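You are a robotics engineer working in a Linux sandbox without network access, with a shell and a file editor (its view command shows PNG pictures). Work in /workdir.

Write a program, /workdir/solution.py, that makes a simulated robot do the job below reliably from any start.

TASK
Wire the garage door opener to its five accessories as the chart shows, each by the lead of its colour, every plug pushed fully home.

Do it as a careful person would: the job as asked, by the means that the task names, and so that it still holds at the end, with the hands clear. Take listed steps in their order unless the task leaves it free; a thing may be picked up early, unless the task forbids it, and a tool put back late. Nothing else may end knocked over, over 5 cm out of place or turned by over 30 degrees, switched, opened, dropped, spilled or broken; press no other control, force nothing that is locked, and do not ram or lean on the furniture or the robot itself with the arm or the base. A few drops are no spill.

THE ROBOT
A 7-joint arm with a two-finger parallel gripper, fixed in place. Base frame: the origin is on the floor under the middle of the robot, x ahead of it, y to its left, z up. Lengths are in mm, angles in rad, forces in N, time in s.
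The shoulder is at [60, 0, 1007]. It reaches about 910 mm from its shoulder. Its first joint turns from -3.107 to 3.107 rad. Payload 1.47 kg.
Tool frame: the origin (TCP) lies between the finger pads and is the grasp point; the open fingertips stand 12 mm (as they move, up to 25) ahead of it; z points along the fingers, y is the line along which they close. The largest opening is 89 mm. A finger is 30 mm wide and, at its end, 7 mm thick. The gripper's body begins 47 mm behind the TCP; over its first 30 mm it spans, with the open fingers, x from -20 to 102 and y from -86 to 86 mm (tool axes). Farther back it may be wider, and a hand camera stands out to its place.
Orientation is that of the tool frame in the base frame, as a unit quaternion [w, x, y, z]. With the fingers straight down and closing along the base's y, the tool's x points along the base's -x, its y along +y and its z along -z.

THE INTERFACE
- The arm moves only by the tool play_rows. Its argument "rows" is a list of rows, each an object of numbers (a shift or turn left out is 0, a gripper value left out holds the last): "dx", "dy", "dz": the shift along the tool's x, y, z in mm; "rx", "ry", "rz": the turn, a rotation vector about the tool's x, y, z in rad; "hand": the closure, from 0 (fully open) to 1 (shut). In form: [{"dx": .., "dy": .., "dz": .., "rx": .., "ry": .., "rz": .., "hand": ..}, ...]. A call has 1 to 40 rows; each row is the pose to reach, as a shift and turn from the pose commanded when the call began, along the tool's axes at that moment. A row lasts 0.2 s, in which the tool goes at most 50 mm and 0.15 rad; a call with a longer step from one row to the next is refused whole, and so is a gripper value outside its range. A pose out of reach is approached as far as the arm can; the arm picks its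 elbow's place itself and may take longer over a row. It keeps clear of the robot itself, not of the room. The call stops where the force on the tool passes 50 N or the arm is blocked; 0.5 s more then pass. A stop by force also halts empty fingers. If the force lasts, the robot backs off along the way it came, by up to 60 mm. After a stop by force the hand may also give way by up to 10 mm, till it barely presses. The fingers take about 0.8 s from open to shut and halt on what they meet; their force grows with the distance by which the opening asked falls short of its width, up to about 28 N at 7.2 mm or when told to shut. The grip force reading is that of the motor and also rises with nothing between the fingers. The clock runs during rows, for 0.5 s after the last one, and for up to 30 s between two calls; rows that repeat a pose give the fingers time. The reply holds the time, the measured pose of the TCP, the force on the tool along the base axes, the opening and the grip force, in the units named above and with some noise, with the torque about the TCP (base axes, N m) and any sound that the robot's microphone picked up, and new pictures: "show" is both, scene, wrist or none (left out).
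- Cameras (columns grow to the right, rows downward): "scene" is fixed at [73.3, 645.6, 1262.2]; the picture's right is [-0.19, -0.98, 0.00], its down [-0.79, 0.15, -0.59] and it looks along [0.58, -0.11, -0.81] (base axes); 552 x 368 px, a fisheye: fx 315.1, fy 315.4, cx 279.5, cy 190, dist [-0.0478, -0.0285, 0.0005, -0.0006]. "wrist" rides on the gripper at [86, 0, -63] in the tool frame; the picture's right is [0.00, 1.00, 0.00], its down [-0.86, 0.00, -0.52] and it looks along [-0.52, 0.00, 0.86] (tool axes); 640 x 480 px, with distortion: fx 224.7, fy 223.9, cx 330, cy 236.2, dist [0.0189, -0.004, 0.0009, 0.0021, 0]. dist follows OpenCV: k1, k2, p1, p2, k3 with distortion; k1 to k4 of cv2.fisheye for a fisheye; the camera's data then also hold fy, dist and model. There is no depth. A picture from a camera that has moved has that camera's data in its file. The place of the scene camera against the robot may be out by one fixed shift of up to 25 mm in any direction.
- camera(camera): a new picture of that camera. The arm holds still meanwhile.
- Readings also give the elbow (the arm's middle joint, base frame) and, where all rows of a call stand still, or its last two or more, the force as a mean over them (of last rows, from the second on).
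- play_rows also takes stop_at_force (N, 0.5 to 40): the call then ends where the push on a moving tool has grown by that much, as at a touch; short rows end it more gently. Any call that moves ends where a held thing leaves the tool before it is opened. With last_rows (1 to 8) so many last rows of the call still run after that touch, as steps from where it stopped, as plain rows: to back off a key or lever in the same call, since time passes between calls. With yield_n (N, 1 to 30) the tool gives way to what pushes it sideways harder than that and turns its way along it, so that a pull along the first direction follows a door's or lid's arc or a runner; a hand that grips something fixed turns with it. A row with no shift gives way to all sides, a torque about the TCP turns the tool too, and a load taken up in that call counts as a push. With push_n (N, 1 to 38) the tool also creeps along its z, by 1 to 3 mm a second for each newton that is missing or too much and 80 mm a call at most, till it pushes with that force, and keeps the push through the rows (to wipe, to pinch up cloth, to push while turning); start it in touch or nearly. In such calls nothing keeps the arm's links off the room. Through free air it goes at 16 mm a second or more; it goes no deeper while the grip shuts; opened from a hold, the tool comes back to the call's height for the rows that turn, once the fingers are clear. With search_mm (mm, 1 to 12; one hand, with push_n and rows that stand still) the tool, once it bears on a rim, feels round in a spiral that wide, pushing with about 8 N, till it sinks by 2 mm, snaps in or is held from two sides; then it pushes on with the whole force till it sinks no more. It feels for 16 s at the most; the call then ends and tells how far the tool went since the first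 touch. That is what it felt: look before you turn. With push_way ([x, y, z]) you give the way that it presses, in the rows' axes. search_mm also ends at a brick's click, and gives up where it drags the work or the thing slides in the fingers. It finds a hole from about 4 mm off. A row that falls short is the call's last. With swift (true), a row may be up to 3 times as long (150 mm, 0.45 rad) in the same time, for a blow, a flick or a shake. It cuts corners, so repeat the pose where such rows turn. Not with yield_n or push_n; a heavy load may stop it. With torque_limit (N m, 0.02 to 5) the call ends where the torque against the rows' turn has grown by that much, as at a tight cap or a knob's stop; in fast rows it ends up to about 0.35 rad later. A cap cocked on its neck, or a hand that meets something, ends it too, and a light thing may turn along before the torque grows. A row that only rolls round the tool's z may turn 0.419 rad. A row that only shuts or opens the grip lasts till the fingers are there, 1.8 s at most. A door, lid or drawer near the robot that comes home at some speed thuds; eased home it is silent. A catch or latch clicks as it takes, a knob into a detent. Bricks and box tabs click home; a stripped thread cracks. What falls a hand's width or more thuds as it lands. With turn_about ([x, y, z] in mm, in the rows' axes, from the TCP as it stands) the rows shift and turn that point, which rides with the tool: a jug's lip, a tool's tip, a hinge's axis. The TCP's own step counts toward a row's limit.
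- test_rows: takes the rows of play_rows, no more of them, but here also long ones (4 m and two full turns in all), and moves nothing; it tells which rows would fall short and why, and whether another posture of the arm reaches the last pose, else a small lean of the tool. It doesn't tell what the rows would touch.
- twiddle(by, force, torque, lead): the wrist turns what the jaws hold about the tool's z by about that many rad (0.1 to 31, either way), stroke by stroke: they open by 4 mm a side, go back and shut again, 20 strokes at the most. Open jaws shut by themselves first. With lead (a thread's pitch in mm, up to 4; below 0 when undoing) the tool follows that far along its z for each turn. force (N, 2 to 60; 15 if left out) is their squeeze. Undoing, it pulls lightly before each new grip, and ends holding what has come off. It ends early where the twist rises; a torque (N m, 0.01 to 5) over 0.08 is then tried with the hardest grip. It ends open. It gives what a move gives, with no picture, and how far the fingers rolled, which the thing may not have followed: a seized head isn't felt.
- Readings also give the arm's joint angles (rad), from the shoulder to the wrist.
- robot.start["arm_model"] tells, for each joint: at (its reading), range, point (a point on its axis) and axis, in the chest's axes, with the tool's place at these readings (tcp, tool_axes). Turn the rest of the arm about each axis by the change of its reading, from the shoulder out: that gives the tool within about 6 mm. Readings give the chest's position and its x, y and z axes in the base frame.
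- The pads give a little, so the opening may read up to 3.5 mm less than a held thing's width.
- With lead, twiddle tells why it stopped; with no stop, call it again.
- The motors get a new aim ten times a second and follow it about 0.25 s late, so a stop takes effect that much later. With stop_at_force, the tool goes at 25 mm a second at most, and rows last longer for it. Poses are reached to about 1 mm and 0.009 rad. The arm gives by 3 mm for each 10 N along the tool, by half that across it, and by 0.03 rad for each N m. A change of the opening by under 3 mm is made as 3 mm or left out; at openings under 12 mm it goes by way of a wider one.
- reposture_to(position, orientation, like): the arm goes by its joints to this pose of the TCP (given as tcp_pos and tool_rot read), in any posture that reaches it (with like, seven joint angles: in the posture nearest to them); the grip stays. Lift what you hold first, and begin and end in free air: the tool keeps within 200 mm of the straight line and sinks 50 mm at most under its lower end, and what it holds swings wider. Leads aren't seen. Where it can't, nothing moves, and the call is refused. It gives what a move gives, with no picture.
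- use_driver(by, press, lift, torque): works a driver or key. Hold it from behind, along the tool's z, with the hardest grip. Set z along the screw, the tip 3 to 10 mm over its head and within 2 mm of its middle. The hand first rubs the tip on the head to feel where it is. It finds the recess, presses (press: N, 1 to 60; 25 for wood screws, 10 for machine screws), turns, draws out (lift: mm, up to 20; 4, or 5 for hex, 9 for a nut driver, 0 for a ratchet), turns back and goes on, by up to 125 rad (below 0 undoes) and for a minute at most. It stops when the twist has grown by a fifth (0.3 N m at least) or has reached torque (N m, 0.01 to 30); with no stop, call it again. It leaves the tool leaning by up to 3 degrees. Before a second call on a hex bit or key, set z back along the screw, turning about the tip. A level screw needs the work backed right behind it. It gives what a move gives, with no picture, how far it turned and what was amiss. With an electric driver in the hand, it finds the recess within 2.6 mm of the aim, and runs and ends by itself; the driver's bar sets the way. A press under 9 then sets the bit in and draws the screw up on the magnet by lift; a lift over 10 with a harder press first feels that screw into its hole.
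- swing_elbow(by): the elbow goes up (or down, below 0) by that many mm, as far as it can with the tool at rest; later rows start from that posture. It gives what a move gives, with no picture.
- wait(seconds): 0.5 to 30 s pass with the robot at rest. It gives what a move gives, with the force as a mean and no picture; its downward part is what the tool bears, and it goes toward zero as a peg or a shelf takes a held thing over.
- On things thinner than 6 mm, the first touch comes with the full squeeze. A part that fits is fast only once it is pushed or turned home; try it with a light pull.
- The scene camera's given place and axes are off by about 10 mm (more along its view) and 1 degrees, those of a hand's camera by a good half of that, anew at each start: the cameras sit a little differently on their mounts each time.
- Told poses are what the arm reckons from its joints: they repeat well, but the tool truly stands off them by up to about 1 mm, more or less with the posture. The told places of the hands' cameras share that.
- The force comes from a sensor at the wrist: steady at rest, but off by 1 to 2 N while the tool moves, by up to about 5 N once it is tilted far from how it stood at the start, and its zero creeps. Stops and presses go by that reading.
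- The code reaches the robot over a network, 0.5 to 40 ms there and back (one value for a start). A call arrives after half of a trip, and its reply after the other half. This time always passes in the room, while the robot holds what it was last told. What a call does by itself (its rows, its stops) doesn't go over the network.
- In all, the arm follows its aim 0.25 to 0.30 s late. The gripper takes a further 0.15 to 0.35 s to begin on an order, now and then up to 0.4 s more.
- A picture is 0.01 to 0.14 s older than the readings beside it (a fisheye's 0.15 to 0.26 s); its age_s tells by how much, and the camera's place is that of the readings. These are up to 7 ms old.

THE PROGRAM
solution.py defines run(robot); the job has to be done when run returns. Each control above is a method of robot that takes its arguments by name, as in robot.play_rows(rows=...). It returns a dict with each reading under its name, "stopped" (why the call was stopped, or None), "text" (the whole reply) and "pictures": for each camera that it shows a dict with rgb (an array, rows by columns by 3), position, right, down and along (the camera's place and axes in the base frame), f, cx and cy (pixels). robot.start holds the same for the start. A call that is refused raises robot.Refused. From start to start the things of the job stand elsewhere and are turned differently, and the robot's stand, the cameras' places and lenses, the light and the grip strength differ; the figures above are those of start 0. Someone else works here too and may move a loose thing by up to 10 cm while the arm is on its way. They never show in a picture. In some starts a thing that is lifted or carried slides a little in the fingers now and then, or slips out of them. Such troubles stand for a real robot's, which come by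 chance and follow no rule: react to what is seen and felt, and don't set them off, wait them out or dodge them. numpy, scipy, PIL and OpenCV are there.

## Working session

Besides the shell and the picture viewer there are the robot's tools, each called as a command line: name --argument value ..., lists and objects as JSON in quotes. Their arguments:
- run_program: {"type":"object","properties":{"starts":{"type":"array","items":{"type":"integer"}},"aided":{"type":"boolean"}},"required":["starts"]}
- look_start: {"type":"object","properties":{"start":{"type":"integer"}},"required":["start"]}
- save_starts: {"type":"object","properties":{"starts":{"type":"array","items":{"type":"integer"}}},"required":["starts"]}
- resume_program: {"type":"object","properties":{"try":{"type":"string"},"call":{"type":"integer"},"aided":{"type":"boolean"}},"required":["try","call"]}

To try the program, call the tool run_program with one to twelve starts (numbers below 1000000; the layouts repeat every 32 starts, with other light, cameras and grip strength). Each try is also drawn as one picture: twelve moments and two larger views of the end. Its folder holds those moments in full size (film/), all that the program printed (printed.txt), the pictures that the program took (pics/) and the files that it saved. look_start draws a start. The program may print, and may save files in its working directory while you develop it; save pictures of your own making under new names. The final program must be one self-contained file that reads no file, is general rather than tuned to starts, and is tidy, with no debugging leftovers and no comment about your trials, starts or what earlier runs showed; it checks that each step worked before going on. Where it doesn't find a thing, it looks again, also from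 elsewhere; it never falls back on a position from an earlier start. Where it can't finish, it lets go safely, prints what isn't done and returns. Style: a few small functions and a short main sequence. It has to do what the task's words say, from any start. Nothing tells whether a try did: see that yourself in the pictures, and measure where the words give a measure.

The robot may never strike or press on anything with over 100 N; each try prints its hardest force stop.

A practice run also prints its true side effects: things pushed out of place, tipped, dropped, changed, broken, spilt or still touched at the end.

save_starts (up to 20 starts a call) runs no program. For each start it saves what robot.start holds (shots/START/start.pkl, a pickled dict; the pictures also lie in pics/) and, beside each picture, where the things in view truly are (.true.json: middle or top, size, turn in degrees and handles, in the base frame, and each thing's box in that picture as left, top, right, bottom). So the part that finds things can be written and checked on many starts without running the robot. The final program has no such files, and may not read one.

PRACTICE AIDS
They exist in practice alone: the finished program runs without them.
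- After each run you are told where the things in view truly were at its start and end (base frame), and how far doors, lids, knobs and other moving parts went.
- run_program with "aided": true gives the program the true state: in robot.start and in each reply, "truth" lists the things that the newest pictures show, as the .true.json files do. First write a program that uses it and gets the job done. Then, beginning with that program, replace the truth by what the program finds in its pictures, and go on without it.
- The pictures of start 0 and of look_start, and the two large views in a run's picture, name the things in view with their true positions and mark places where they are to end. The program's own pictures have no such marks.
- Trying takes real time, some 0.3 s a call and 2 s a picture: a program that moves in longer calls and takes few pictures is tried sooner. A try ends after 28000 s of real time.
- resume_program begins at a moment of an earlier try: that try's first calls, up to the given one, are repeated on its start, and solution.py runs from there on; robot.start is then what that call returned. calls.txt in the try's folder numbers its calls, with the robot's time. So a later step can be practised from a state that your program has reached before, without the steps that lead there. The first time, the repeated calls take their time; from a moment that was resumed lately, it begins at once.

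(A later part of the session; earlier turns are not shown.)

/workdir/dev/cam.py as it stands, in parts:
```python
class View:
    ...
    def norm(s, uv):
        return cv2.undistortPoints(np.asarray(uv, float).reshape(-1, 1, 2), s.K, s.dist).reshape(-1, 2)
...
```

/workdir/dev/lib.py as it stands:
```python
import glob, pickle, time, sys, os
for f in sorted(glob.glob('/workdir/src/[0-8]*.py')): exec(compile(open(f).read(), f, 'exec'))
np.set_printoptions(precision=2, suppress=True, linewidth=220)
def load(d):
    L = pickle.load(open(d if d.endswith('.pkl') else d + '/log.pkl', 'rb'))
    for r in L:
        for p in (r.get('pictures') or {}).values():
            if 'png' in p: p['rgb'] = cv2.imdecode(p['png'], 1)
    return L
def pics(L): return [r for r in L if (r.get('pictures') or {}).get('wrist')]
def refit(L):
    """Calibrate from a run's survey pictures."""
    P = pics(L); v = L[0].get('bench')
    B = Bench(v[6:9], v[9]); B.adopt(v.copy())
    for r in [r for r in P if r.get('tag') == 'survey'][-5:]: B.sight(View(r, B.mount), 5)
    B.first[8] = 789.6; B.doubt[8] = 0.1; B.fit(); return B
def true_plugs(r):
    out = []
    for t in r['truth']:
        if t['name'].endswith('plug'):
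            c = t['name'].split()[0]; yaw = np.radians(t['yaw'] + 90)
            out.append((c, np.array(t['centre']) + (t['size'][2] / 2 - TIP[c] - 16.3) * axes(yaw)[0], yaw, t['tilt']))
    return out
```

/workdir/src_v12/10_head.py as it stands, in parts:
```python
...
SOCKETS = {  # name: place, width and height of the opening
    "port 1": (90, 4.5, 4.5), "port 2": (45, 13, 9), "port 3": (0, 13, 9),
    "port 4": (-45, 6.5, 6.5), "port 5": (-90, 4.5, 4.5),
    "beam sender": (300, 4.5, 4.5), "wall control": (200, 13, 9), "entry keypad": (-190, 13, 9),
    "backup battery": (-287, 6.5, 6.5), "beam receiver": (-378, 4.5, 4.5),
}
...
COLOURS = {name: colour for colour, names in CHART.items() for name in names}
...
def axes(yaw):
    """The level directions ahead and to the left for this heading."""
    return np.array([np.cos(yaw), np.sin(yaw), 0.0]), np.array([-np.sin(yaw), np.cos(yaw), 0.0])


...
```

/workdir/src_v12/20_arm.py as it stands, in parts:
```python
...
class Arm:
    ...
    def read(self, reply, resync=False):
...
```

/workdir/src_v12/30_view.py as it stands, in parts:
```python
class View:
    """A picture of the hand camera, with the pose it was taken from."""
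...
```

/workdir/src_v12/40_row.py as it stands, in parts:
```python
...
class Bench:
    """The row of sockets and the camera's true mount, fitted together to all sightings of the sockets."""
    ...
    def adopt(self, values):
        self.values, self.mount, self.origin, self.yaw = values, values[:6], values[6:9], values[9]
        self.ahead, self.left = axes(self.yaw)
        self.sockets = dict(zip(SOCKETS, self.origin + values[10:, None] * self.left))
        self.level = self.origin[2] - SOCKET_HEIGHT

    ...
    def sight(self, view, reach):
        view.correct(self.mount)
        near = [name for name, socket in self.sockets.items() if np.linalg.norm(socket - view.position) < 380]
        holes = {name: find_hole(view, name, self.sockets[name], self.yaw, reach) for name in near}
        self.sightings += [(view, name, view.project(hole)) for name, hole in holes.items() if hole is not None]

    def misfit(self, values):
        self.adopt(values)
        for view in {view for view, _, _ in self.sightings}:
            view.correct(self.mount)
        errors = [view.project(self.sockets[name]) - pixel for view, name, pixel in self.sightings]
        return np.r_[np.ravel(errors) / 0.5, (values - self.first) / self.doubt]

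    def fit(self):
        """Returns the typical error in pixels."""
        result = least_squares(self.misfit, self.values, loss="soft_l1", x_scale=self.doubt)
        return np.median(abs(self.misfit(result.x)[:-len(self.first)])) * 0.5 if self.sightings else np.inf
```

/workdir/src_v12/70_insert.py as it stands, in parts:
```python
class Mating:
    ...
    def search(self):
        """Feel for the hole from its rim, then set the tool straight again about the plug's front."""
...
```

View /workdir/runs/015_start143/film.png

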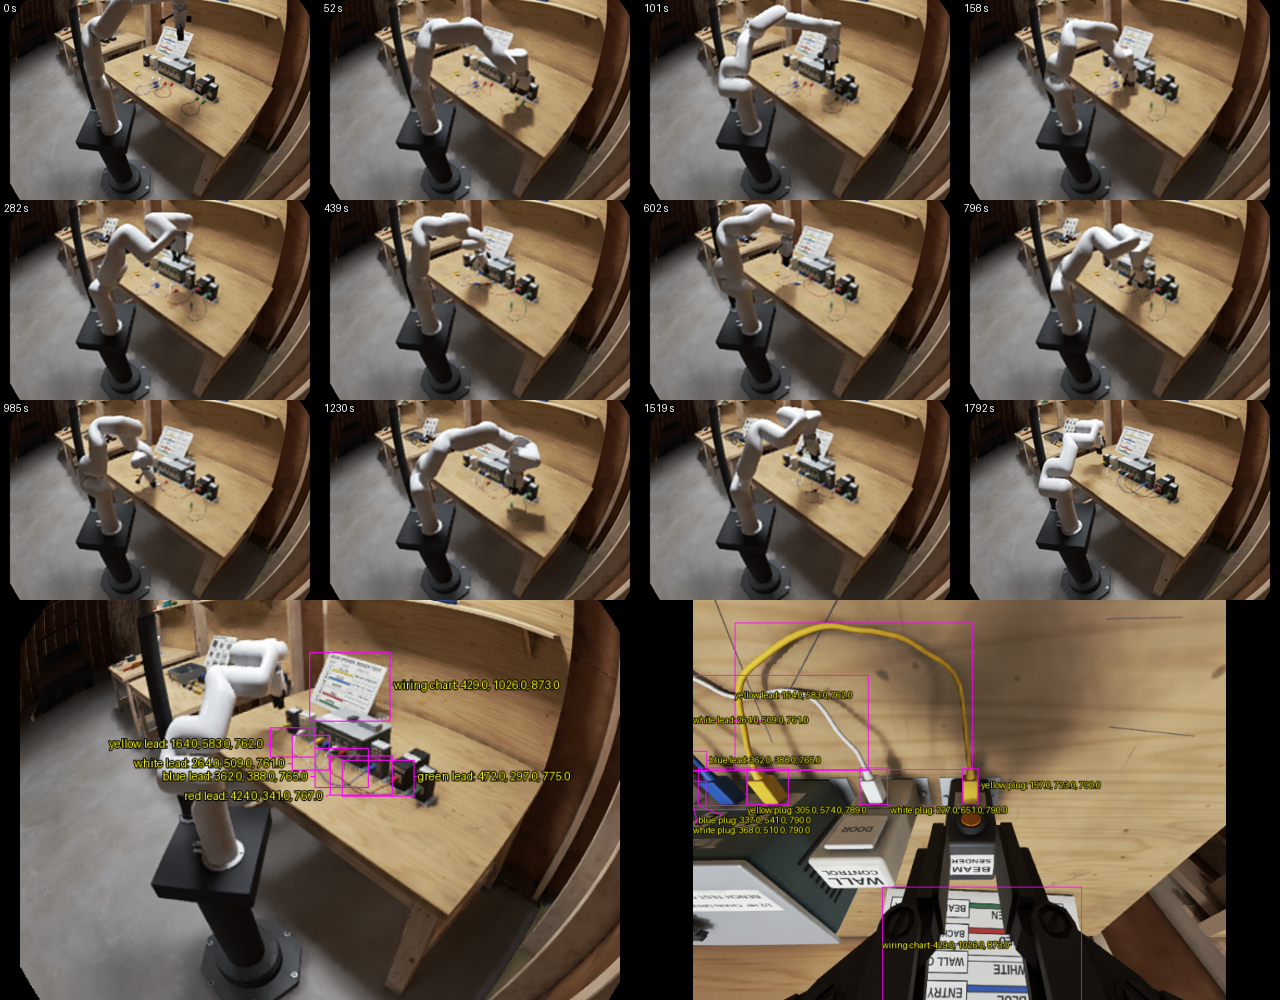

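```bash
cd /workdir && cat > dev/check.py <<'EOF'
exec(open('/workdir/dev/lib.py').read())
# true gap of each plug in the last pictures that show it (aided runs)
for d in sorted(sum([glob.glob(a) for a in sys.argv[1:]], [])):
    L = pickle.load(open(d + '/log.pkl', 'rb')); v = L[0]['bench']; yaw = np.radians(round(np.degrees(v[9]) / 45) * 45); A, Lf = axes(yaw)
    last = {}
    for r in L:
        if r.get('tag', '').startswith('final') and r.get('pictures') and r.get('truth'):
            name = r['tag'][6:]; c = COLOURS[name]; s = v[6:9] + SOCKETS[name][0] * Lf
            P = [t for t in r['truth'] if t['name'] == c + ' plug']
            if P:
                t = min(P, key=lambda t: np.linalg.norm(np.array(t['centre']) - s)); last[name] = np.array(t['centre']) @ A, np.array(t['centre'])[2], np.linalg.norm(np.array(t['centre']) - s)
            else: last[name] = (np.nan,) * 3
    m = np.median([x[0] for x in last.values()])
    print(d[-12:], 'z0 %.1f' % v[8], ' '.join('%s%.1f%s' % (COLOURS[n][0], last[n][0] - m, '' if abs(last[n][1] - 789.7) < 1.5 and last[n][2] < 30 else '!!') for n in SOCKETS))
EOF
python3 dev/check.py 'runs/015*'; grep -h '^bench' runs/01[0-5]*/dbg.txt runs/00[5-9]*/dbg.txt | sed 's/.*\] \[//; s/\].*//' | awk '{print $3}' | sort -n | tr '\n' ' '
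```

```text
015_start128 z0 788.3 y0.0 b-1.0 w0.0 r-2.0 g0.0 y0.0 w0.0 b-1.0 r-3.0 g0.0
015_start129 z0 792.1 y0.7 b0.0 w0.0 r-1.4 g0.7 y0.0 w0.0 b0.0 r-2.1 g0.0
015_start133 z0 789.9 y0.5 b-0.5 w0.5 r-3.5 g0.5 y0.5 w-0.5 b-0.5 r-1.5 g0.5
015_start134 z0 790.5 y0.4 b-0.4 w0.4 r-1.8 g0.4 y0.4 w-0.4 b-0.4 r-1.8 g0.4
015_start138 z0 784.5 y0.7 b0.0 w0.0 r-1.4 g0.0 y0.0 w0.0 b0.0 r-2.1 g0.7
015_start139 z0 788.2 y1.0 b0.0 w0.0 r-1.0 g0.0 y1.0 w1.0 b0.0 r-1.0 g1.0
015_start140 z0 790.7 y0.0 b0.0 w0.0 r-2.1 g0.7 y0.7 w0.0 b0.0 r-1.4 g0.7
015_start142 z0 790.8 y0.0 b0.0 w-0.7 r-2.1 g0.0 y0.0 w-0.7 b0.0 r-2.1 g0.0
015_start143 z0 788.2 y0.7 b0.0 w0.0 r-5.7!! g0.7 y1.4 w0.0 b0.0 r-1.4 g0.7
015_start144 z0 791.4 y0.7 b0.0 w0.0 r-1.4 g0.7 y0.0 w0.0 b0.0 r-1.4 g0.7
015_start145 z0 792.1 y-6.0 b0.0 w0.0 r-1.0 g1.0 y0.0 w0.0 b0.0 r-2.0 g1.0
015_start154 z0 789.3 y0.0 b0.0 w0.0 r-1.4 g0.7 y0.0 w0.0 b0.0 r-2.1 g0.0
784.48 786.9 787.79 787.93 788.03 788.12 788.14 788.21 788.24 788.28 788.31 788.32 788.36 788.53 788.61 788.62 788.8 788.82 788.84 788.92 788.96 788.96 789.02 789.02 789.04 789.1 789.13 789.14 789.15 789.19 789.26 789.26 789.29 789.31 789.31 789.41 789.46 789.48 789.58 789.61 789.63 789.63 789.63 789.72 789.73 789.8 789.89 789.89 789.95 790.04 790.12 790.19 790.2 790.28 790.36 790.37 790.38 790.44 790.47 790.49 790.51 790.59 790.59 790.72 790.75 790.75 790.79 790.8 790.83 790.84 790.84 790.92 791.05 791.1 791.23 791.26 791.29 791.31 791.41 791.44 791.49 791.57 791.59 791.92 792.03 792.1 792.1 792.11 792.3 792.36 
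```

```bash
cd /workdir && python3 dev/sum.py 'runs/015_start143' | cut -c1-420; python3 dev/sum.py 'runs/015_start128' | grep '#103' | cut -c1-900;  python3 dev/sum.py 'runs/015_start129' | grep '#273' | cut -c1-1200
```

```text
##### runs/015_start143
hook yellow white #13 None,None 139,221,-21,121,269,-19,87,87,33,58,41,37
hook white blue #15 None,None 58,41,38,88,86,34,118,24,-7,143,-15,-5
hook blue red #19 None,None 144,-17,-5,119,23,-4, 70,-34,27, 48,-80,24
hook red green #23 None,None  48,-80,26, 70,-34,29, 47,-313,3, 44,-365,1
green beam receiver #25  44,-365,1,0.98, 47,-313,4,0.99 | touch 2.73 | T0.1,0.8,-1.,0,90 | p7.8:5,-1,-1 | max17 OK | g0.4
green beam receiver #61  45,-314,4,0.97 | park at [ 130. -338.] | laid
green beam receiver #81  119,-327,39,0.99
red backup battery #83  46,-80,24,0.99, 68,-34,29,1.0 | T-0.2,-0.,-0.5,0,90 | p6.1:12,-1,-3 | SEARCH 4.99[-18.9 -0.0 -0.0] | max20 OK | g0.4
red backup battery #124  69,-34,43,1.0 | park at [ 90. -163.] | cl56 e0,-25:0 s1.00 | laid
red backup battery #141  80,-155,3,0.98
white wall control #143 97,72,63,0.99, 53,-84,28,0.99 | way 0.26 -0.30 | T-1.8,0.3,-0.7,0,90 | p5.5:4,1,-0 | max10 OK | g-1.0
white wall control #171  24,-65,144,0.72 | park at [150. 95.] | way None None
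white wall control #173  18,-69,-30,0.67 | park at [150. 95.] | way None None
white wall control #181  23,-64,145,0.63 | no tug 0
white wall control #183  24,-64,144,0.7 | park at [150. 95.] | way None None
blue port 2 #185 83,82,-44,1.0,118,5,-56,0.87 | T-0.8,0.,0.8,0,81 | rise 4.10 | levelled 10.57 False | p6.0:6,0,-1 | max14 OK | g-0.5
blue port 2 #220 118,5,-55,0.87
green beam receiver #224  119,-327,38,0.99
red port 4 #226  61,-53,-27,0.92 | T1.7,-0.4,-0.5,0,90 | rise 3.35 | levelled 8.64 False | p9.2:14,0,-3 | note 251 {'stopped in row 3': 'the held thing left the tool; the commanded pose is now the measured one'} | SEARCH 9.14[-23.1 1.3 -2.3] | c4 | note 259 {'stopped in row 3': 'the held thing left the tool; the commanded pose is now the measured one'} | p11.2:36,1,-3 | c4 | note 308 {'stopped in row 4': 'the arm was
white wall control #331 101,-6,-97,0.54 | park at [140. 95.] | weak close view [] 0.24 | cl448 e10,25:0 s0.54 | w 0.00
white wall control #358 109,-1,-93,0.55 | park at [150. 95.] | weak close view [] 0.33 | cl480 e-0,25:0 s0.55 | w 0.00
white wall control #379 110,1,-91,0.55 | tug [111. 41.] cost 57.44 touch -1.12 w 2.90 | tugged False
white wall control #395  38,-84,-28,0.8 | park at [150. 95.] | cl164 e-30,25:0 s0.62 | w 0.00
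blue entry keypad #408 152,-23,-67,0.98 | FLIP | T-0.3,0.4,-1.9,0,94 | p6.6:4,0,-0 | max21 OK | g0.2
yellow beam sender #443 119,268,-20,1.0,139,221,-22,0.99 | T-1.1,0.2,-0.6,0,90 | rise 2.10 | p6.4:4,1,-2 | max11 OK | g-0.2
yellow beam sender #471 134,220,-42,0.99
white port 3 #473  38,-96,-36,0.77 | weak close view [0.52] 0.52 | cl180 e-10,-25:0 s0.77 | w 0.00
white port 3 #494  75,256,-157,0.58 | way None None
white port 3 #502  28,-81,-54,0.74 | tug [119. 53.] cost 104.12 touch -0.14 w 2.90 | tugged False
white port 3 #520 115,-19,-11,0.93 | cl300 e-40,-0:0 s0.91 | w 3.50
white port 3 #534  87,-19,-3,0.93 | cl36 e0,0:36 s0.89 | T5.6,-0.5,-0.9,168,90 | rise 3.10 | levelled 7.99 False | p13.0:13,1,-2 | SEARCH 12.98[-26.9 4.3 0.9] | putting back None 15.10 [-0.8 0.7 -1. ] | laid
white port 3 #562 84,99,14,0.63 | T-0.4,0.,2.1,0,81 | rise 5.35 | levelled 13.79 False | p6.6:7,0,-1 | max16 OK | g-0.0
yellow port 1 #590 135,220,-42,0.99 | T-0.4,0.1,-0.7,0,90 | rise 3.85 | levelled 9.93 False | p10.4:12,2,-0 | SEARCH 7.08[-21.0 0.5 0.5] | max22 OK | g-0.0
green port 5 #627  118,-327,39,0.99 | FLIP | T-0.2,0.3,-0.5,0,90 | p7.3:5,-0,0 | max17 OK | g0.5
final False | port 4 -0.15 9.57 -13.85 | port 3 0.72 3.24 0.29
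red backup battery #684  48,-48,18,1.0 | park at [ 150. -182.] | laid! | snag [ 140.34 -153.04 68.26] [ 1. 4.7 -0.9] stopped in row 2: the force on the tool changed by
red backup battery #709  122,-155,0,0.9
red port 4 #717  122,-155,0,0.91 | FLIP | cl380 e-40,0:0 s0.96 | w 4.10
red port 4 #736  96,-156,-1,0.59 | FLIP | cl304 e40,-0:0 s0.71 | putting back stopped in row 11: the force on the tool changed by as much as was asked; the commanded pose now  | laid! | snag [ 111.14 -151.12 72.16] [ 2.8 3.3 -0.7] stopped in row 4: the force on the tool changed by
red port 4 #763  82,-153,-6,0.89 | FLIP | cl96 e20,0:0 s0.90 | T0.8,-0.4,2.1,0,76 | rise 8.35 | levelled 21.53 False | p8.8:12,-1,-2 | SEARCH 7.32[-21.3 0.1 -0.9] | c3 | p-3.8:34,0,-0 | c5 | p2.4:42,0,-4 | pressed 2.44
final False | port 4 1.00 4.7 -0.05 | max35 OK | pressed -1.60 | g-1.7 | port 3 0.79 4.09 0.36 | p-1.7:39,-0,-6 | pressed -1.65
unhook green #103  150 -269  149,-270,-19,0.95 | park at [ 97. -141.] | REFUSED reposture_to it found no way there; nothing moved | REFUSED reposture_to it found no way there; nothing moved | REFUSED reposture_to it found no way there; nothing moved | REFUSED reposture_to it found no way there; nothing moved | REFUSED reposture_to it found no way there; nothing moved | REFUSED reposture_to it found no way there; nothing moved | way 0.26 0.60 | cl24 e0,0:0 s0.97 | touch 2.00 | laid!
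white wall control #273 109,82,19,0.92,79,35,27,0.97 | FLIP | T-0.9,0.4,-0.1,0,90 | p7.4:3,0,-0 | max12 OK | g0.2 | note 300 {'out of reach, approached as far as the arm can': 'row 7 (row 7: joint 6 at its end (1 is at the sho | snag [ 41.85 198.79 186.7 ] [-0.2 0.3 -0.2] None | note 302 {'out of reach, approached as far as the arm can': 'row 3 (row 3: joint 6 at its end (1 is at the sho | snag [ 53.23 197.89 222.4 ] [-0.5 0.4 -0.2] None | note 304 {'out of reach, approached as far as the arm can': 'row 2 (row 2: joint 6 at its end (1 is at the sho | snag [ 59.67 196.7 241.1 ] [-0.3 0.3 -0.1] None | note 306 {'out of reach, approached as far as the arm can': 'row 2 (row 2: joint 6 at its end (1 is at the sho | snag [ 64.2 196.14 256.8 ] [-0.2 0.5 -0.2] None | note 308 {'out of reach, approached as far as the arm can': 'row 2 (row 2: joint 6 at its end (1 is at the sho | snag [ 69.71 195.86 272.1 ] [-0.7 0.5 -0.2] None
```

```bash
cd /workdir && BOX=200,-260,0,320 python3 dev/plan.py 4 1.0 '015/143:25-25,83-83,124-124,143-143,171-171,185-185,226-226,331-331,358-358,395-395,408-408,473-473,520-520,562-562,684-684,763-763' ; grep -n -A22 'red port 4 call 226' runs/015_start143/dbg.txt | cut -c1-260
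```

```text
85:== red port 4 call 226 [(array([ 61., -53.]), -27, 0.92)]
86-  way 0.26 0.00 [ 0.62  0.22  0.4   2.15 -0.43  0.63 -2.12]
87-  clutter 0.00 entry 0.00 0.00 0.00 score 0.85
88-  touched 740.85 -0.09
89-  width 14.80 27.70
90-  hole [ 0.   -0.34  0.52] w 15.10 F [ 0.04  0.31 -0.11] ('true', array([ 1.7, -0.4, -0.5]), 0, 90)
91-  rise 3.35
92-  levelled 8.64 False
93-  push 10.4:5,-1,0 9.7:9,-1,-1 9.2:14,0,-3 no snap
94-  note 250 {'the tool went since the first touch': [0.8, 0.7, -0.9]}
95-  note 251 {'stopped in row 3': 'the held thing left the tool; the commanded pose is now the measured one'}
96-  searched 9.14 [10.33  2.77 -6.57] [-23.14   1.39  -2.38]
97-  caught 2.75 -1.58
98-  note 259 {'stopped in row 3': 'the held thing left the tool; the commanded pose is now the measured one'}
99-  push 9.3:14,1,-5 9.3:13,1,-2 9.2:17,1,-4 10.6:18,1,-3 11.1:10,0,-3 11.1:9,0,-1 11.1:16,1,-4 11.1:17,0,-3 11.1:20,1,-4 11.4:19,-0,-2 11.4:24,1,-4 11.3:23,1,-2 11.3:28,1,-4 11.3:27,0,-1 11.2:31,1,-2 11.3:31,-0,-2 11.2:36,1,-3 no snap
100-  eased 11.08 [ 7.58  1.06 -0.45]
101-  caught 2.65 -1.24
102-  note 308 {'stopped in row 4': 'the arm was blocked (hand on something outside); the commanded pose is now the measured one'}
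103-  push 10.2:0,0,-0 5.5:0,0,-0 5.2:9,1,-2 5.0:14,1,-2 4.9:18,1,-2 4.9:22,1,-2 4.9:21,1,-1 4.7:25,1,-3 4.8:25,1,-1 4.8:30,1,-2 4.7:28,0,-0 4.6:34,1,-3 4.5:33,1,-1 4.6:36,1,-3 4.5:35,0,-2 4.5:36,-0,-3 4.4:36,1,-2 4.1:37,1,-4 4.1:36,0,-2 4.1:37,0,-3 4.2:36,1,-
104-  pressed 4.13
105-  eased 4.69 [3.71 0.3  0.75]
106-== white wall control call 331 [(array([101.,  -6.]), -97, 0.54)]
107-  park at [140.  95.]
```

View /workdir/view/a.png

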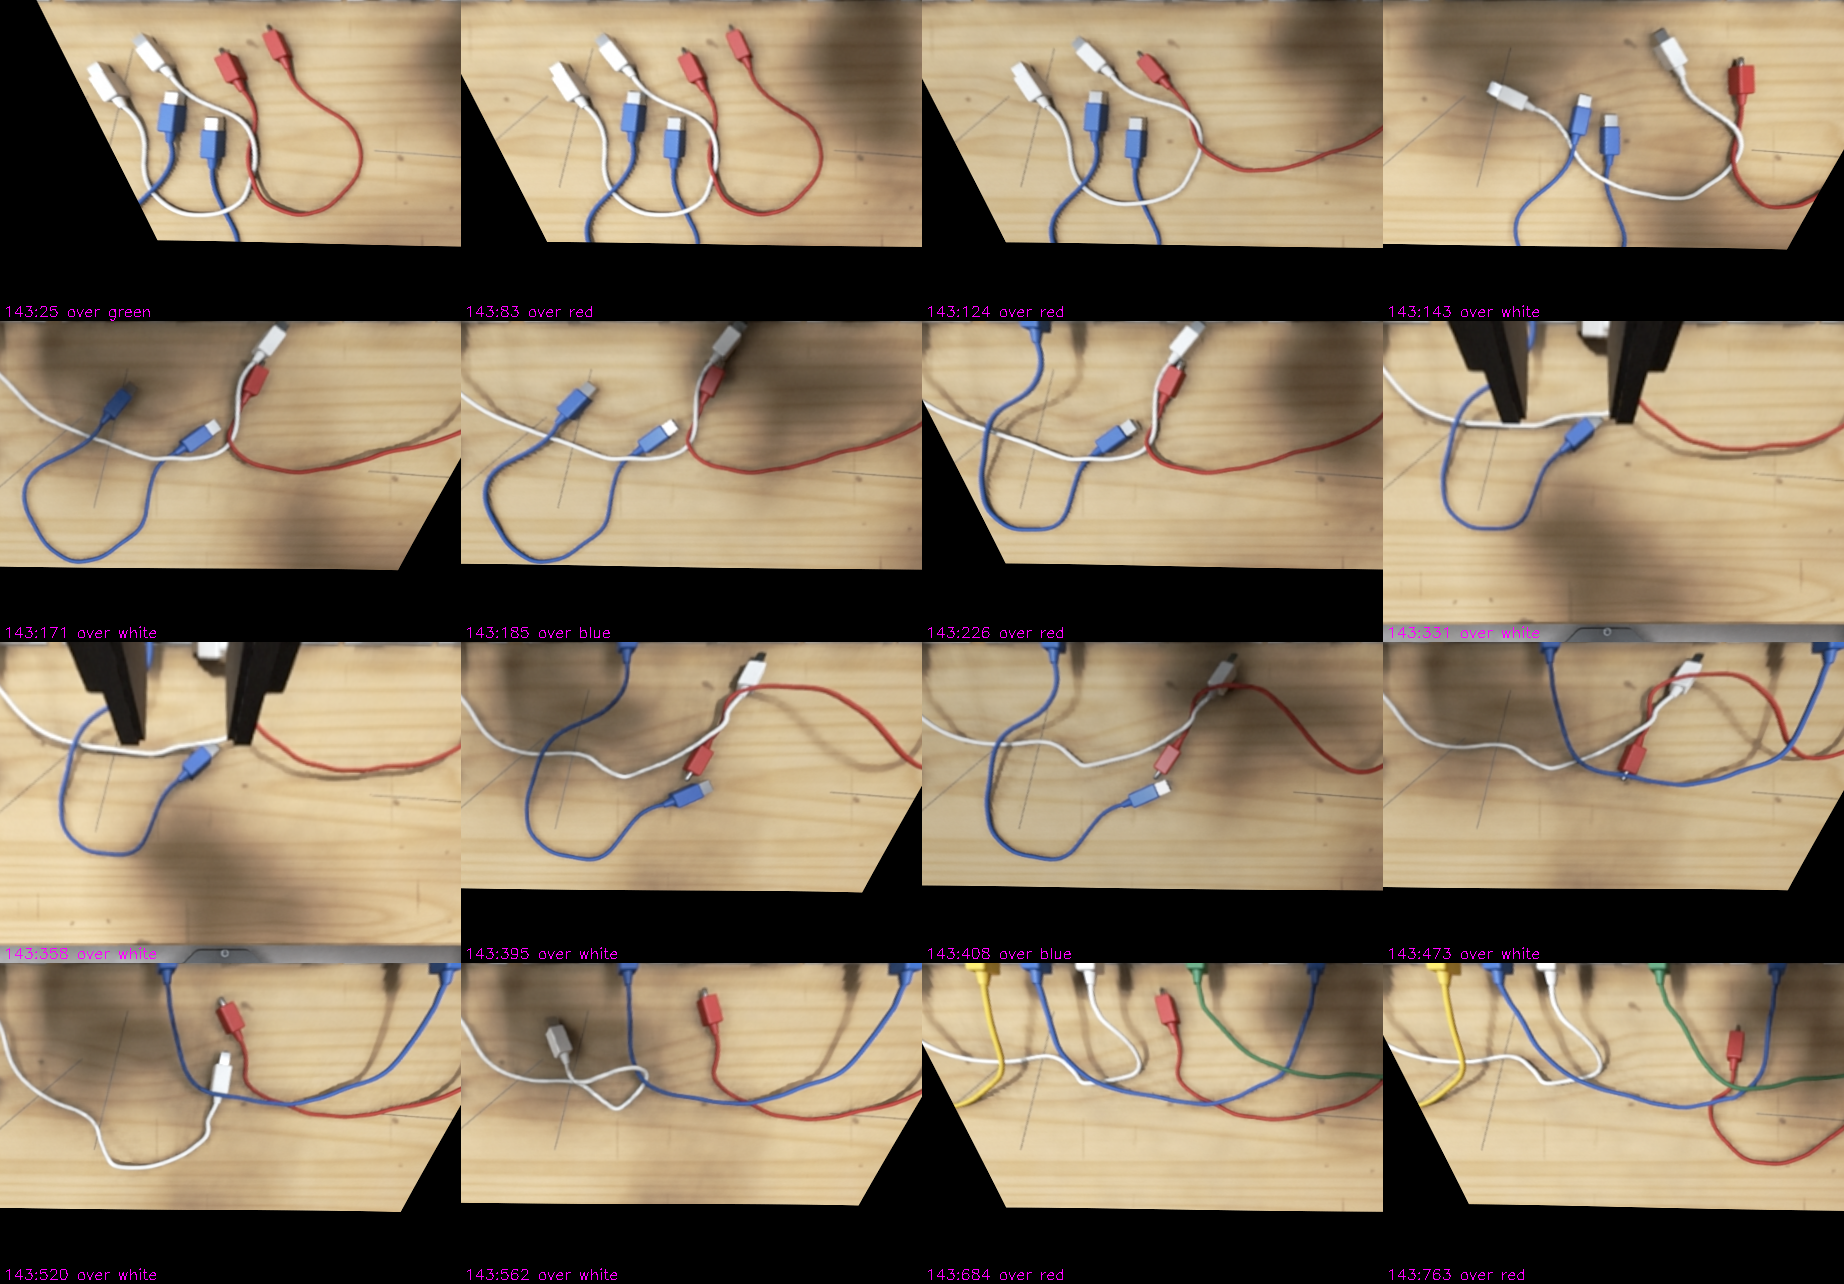

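```bash
cd /workdir && cat > dev/c138.py <<'EOF'
exec(open('/workdir/dev/lib.py').read())
for run in sys.argv[1:]:
    L=load('/workdir/runs/'+run.replace('/','_start')); P=[r for r in pics(L) if r.get('tag')=='survey'][-5:]; v=L[0]['bench']
    for fix in (0,1):
        B=Bench(v[6:9],v[9]); B.adopt(v.copy())
        for r in P: B.sight(View(r,B.mount),5)
        if fix: B.first[8]=789.6; B.doubt[8]=0.1
        e=B.fit(); res=B.misfit(B.values)[:-len(B.first)].reshape(-1,2)*0.5
        print(run,fix,'err %.2f'%e,B.values[:3],np.degrees(B.values[3:6]),B.origin,'n',len(B.sightings),'cost %.1f'%np.sum(2*(np.sqrt(1+B.misfit(B.values)**2)-1)))
        print('   ',' '.join('%s:%.1f,%.1f'%(n.split()[-1][:4],*x) for (_,n,_),x in zip(B.sightings,res) if abs(x).max()>0.4))
EOF
python3 dev/c138.py 015/138 015/139 015/145 015/129
```

```text
015/138 0 err 0.15 [-0.88 -1.48 -6.12] [ 0.25  0.02 -0.08] [341.52 484.44 784.42] n 24 cost 8.3
    5:0.4,-0.2
015/138 1 err 0.18 [-0.86  2.89 -9.09] [ 0.27 -0.09  0.02] [341.83 484.2  789.59] n 24 cost 13.4
    3:0.5,-0.1 4:0.5,-0.1 5:0.6,-0.1 keyp:0.6,-0.2 send:-0.5,0.1
015/139 0 err 0.11 [-7.74 -1.66 -5.84] [-0.07  0.02 -0.28] [583.9  150.46 788.23] n 25 cost 14.7
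    1:0.5,0.2 2:0.6,0.2 3:0.6,0.0 4:0.7,-0.1 5:0.8,-0.1 keyp:0.7,-0.3
015/139 1 err 0.10 [-7.73 -0.5  -6.63] [-0.06 -0.02 -0.25] [583.92 150.35 789.6 ] n 25 cost 15.1
    1:0.5,0.2 2:0.6,0.2 3:0.6,0.0 4:0.7,-0.0 5:0.8,-0.1 keyp:0.7,-0.2
015/145 0 err 0.25 [-4.54  1.77 -5.23] [ 0.2  -0.27  0.4 ] [633.65 199.6  792.13] n 25 cost 33.2
    1:0.5,-0.5 2:0.5,-0.6 3:0.6,-0.8 4:0.7,-0.9 5:1.0,-1.0 keyp:1.3,-1.4 send:-0.5,0.3 send:0.4,0.5
015/145 1 err 0.26 [-4.62 -0.44 -3.79] [ 0.18 -0.2   0.36] [633.58 199.79 789.6 ] n 25 cost 34.4
    1:0.5,-0.5 2:0.5,-0.6 3:0.6,-0.8 4:0.7,-0.9 5:1.0,-1.1 keyp:1.2,-1.5 send:0.2,0.8 cont:0.0,0.5 5:-0.4,0.6
015/129 0 err 0.10 [-2.07  2.32 -0.46] [ 0.55  0.1  -0.36] [342.26 483.93 792.09] n 25 cost 6.5
    1:-0.4,-0.0 5:0.4,-0.1
015/129 1 err 0.12 [-2.04  0.22  0.94] [ 0.54  0.15 -0.41] [342.09 484.05 789.61] n 25 cost 7.9
    5:0.4,0.1
```

```bash
cd /workdir && ls runs | sed 's/_start.*//' | uniq -c | tr '\n' ' '; echo; python3 dev/sum.py 'runs/00[7-9]*' 'runs/01[015]*' | awk '/^#####/{run=$2} /^(white|blue)/{ if (match($0,/T-?[0-9.]+,-?[0-9.]+,-?[0-9.]+,-?[0-9]+,[0-9]+/)) { s=substr($0,RSTART,RLENGTH); split(s,a,","); n++; if (a[4]>20||a[4]<-20) print run, substr($0,1,260) } } END{print n}'; python3 dev/sum.py 'runs/01[015]*' | grep -c 'putting back'; python3 dev/sum.py 'runs/01[015]*' | awk '/^#####/{run=$2} /putting back/{print run, substr($0,1,250)}'
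```

```text
      1 002       1 004       1 005       2 006       8 007       4 008       8 009       8 010      12 011      12 012      12 013      12 014      12 015 
49
0Traceback (most recent call last):
  File "/workdir/dev/sum.py", line 13, in <module>
    if w[1]!='0.26' or float(w[2]): o.append(l.split('[')[0].strip())
                       ~~~~~^^^^^^
ValueError: could not convert string to float: '[0.33'
Traceback (most recent call last):
  File "/workdir/dev/sum.py", line 13, in <module>
    if w[1]!='0.26' or float(w[2]): o.append(l.split('[')[0].strip())
                       ~~~~~^^^^^^
ValueError: could not convert string to float: '[0.33'
Traceback (most recent call last):
  File "/workdir/dev/sum.py", line 13, in <module>
    if w[1]!='0.26' or float(w[2]): o.append(l.split('[')[0].strip())
                       ~~~~~^^^^^^
ValueError: could not convert string to float: '[0.33'
```

```bash
cd /workdir && cat > dev/rolls.py <<'EOF'
import glob,re
n=0
for d in sorted(glob.glob('/workdir/runs/0*')):
    try: T=open(d+'/dbg.txt').read()
    except: continue
    for blk in T.split('== ')[1:]:
        m=re.search(r"'true', array\(\[(.*?)\]\), (-?\d+), (\d+)",blk)
        if m and blk.split()[0] in('white','blue'):
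            n+=1
            if abs(int(m[2]))>15 or 'putting back' in blk: print(d[-12:],blk.split('[')[0],m[1],m[2],m[3],'BACK' if 'putting back' in blk else 'SNAP' if 'SNAP' in blk else '?')
print(n)
EOF
python3 dev/rolls.py; python3 dev/sheet.py 1.0 3 015/143:534-562
```

```text
/008_start33 blue port 2 call 129   0.6, -0.1,  0.3 0 86 BACK
/009_start33 white wall control call 111  -0.9,  0. , -0.  0 90 BACK
/009_start42 white wall control call 149  -0.2, -0.4, -0.2 0 90 BACK
/009_start42 white port 3 call 451  -1.9,  0.5, -0.5 0 90 BACK
/009_start42 white port 3 call 494   2. , -0.5,  2.9 0 75 BACK
/009_start42 white port 3 call 524  1.9, 0.5, 2.1 -1 80 BACK
/009_start42 white port 3 call 556   1.8, -0. ,  2.1 -1 79 BACK
/009_start42 white port 3 call 587  0.3, 0.1, 1.6 0 80 BACK
/009_start43 blue port 2 call 432   0.7, -0.5, -0.5 0 90 BACK
/009_start45 blue port 2 call 461   0. ,  0.4, -0.4 0 90 BACK
/011_start33 white port 3 call 647  -10.6,   2.3,   6.3 -90 95 BACK
/011_start33 white port 3 call 693   0.6, -1.9, -1.  45 90 ?
/011_start33 white port 3 call 934  -0.7,  2.5, -2.  -95 100 BACK
/011_start33 white port 3 call 982   4.2, -2.4, -0.2 -33 90 BACK
/011_start33 white port 3 call 1004   1.2, -0.3, -0.7 18 90 ?
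/011_start47 white port 3 call 874  -5.1, -3.1,  3.1 92 103 BACK
015_start143 white port 3 call 534   5.6, -0.5, -0.9 168 90 BACK
178
```

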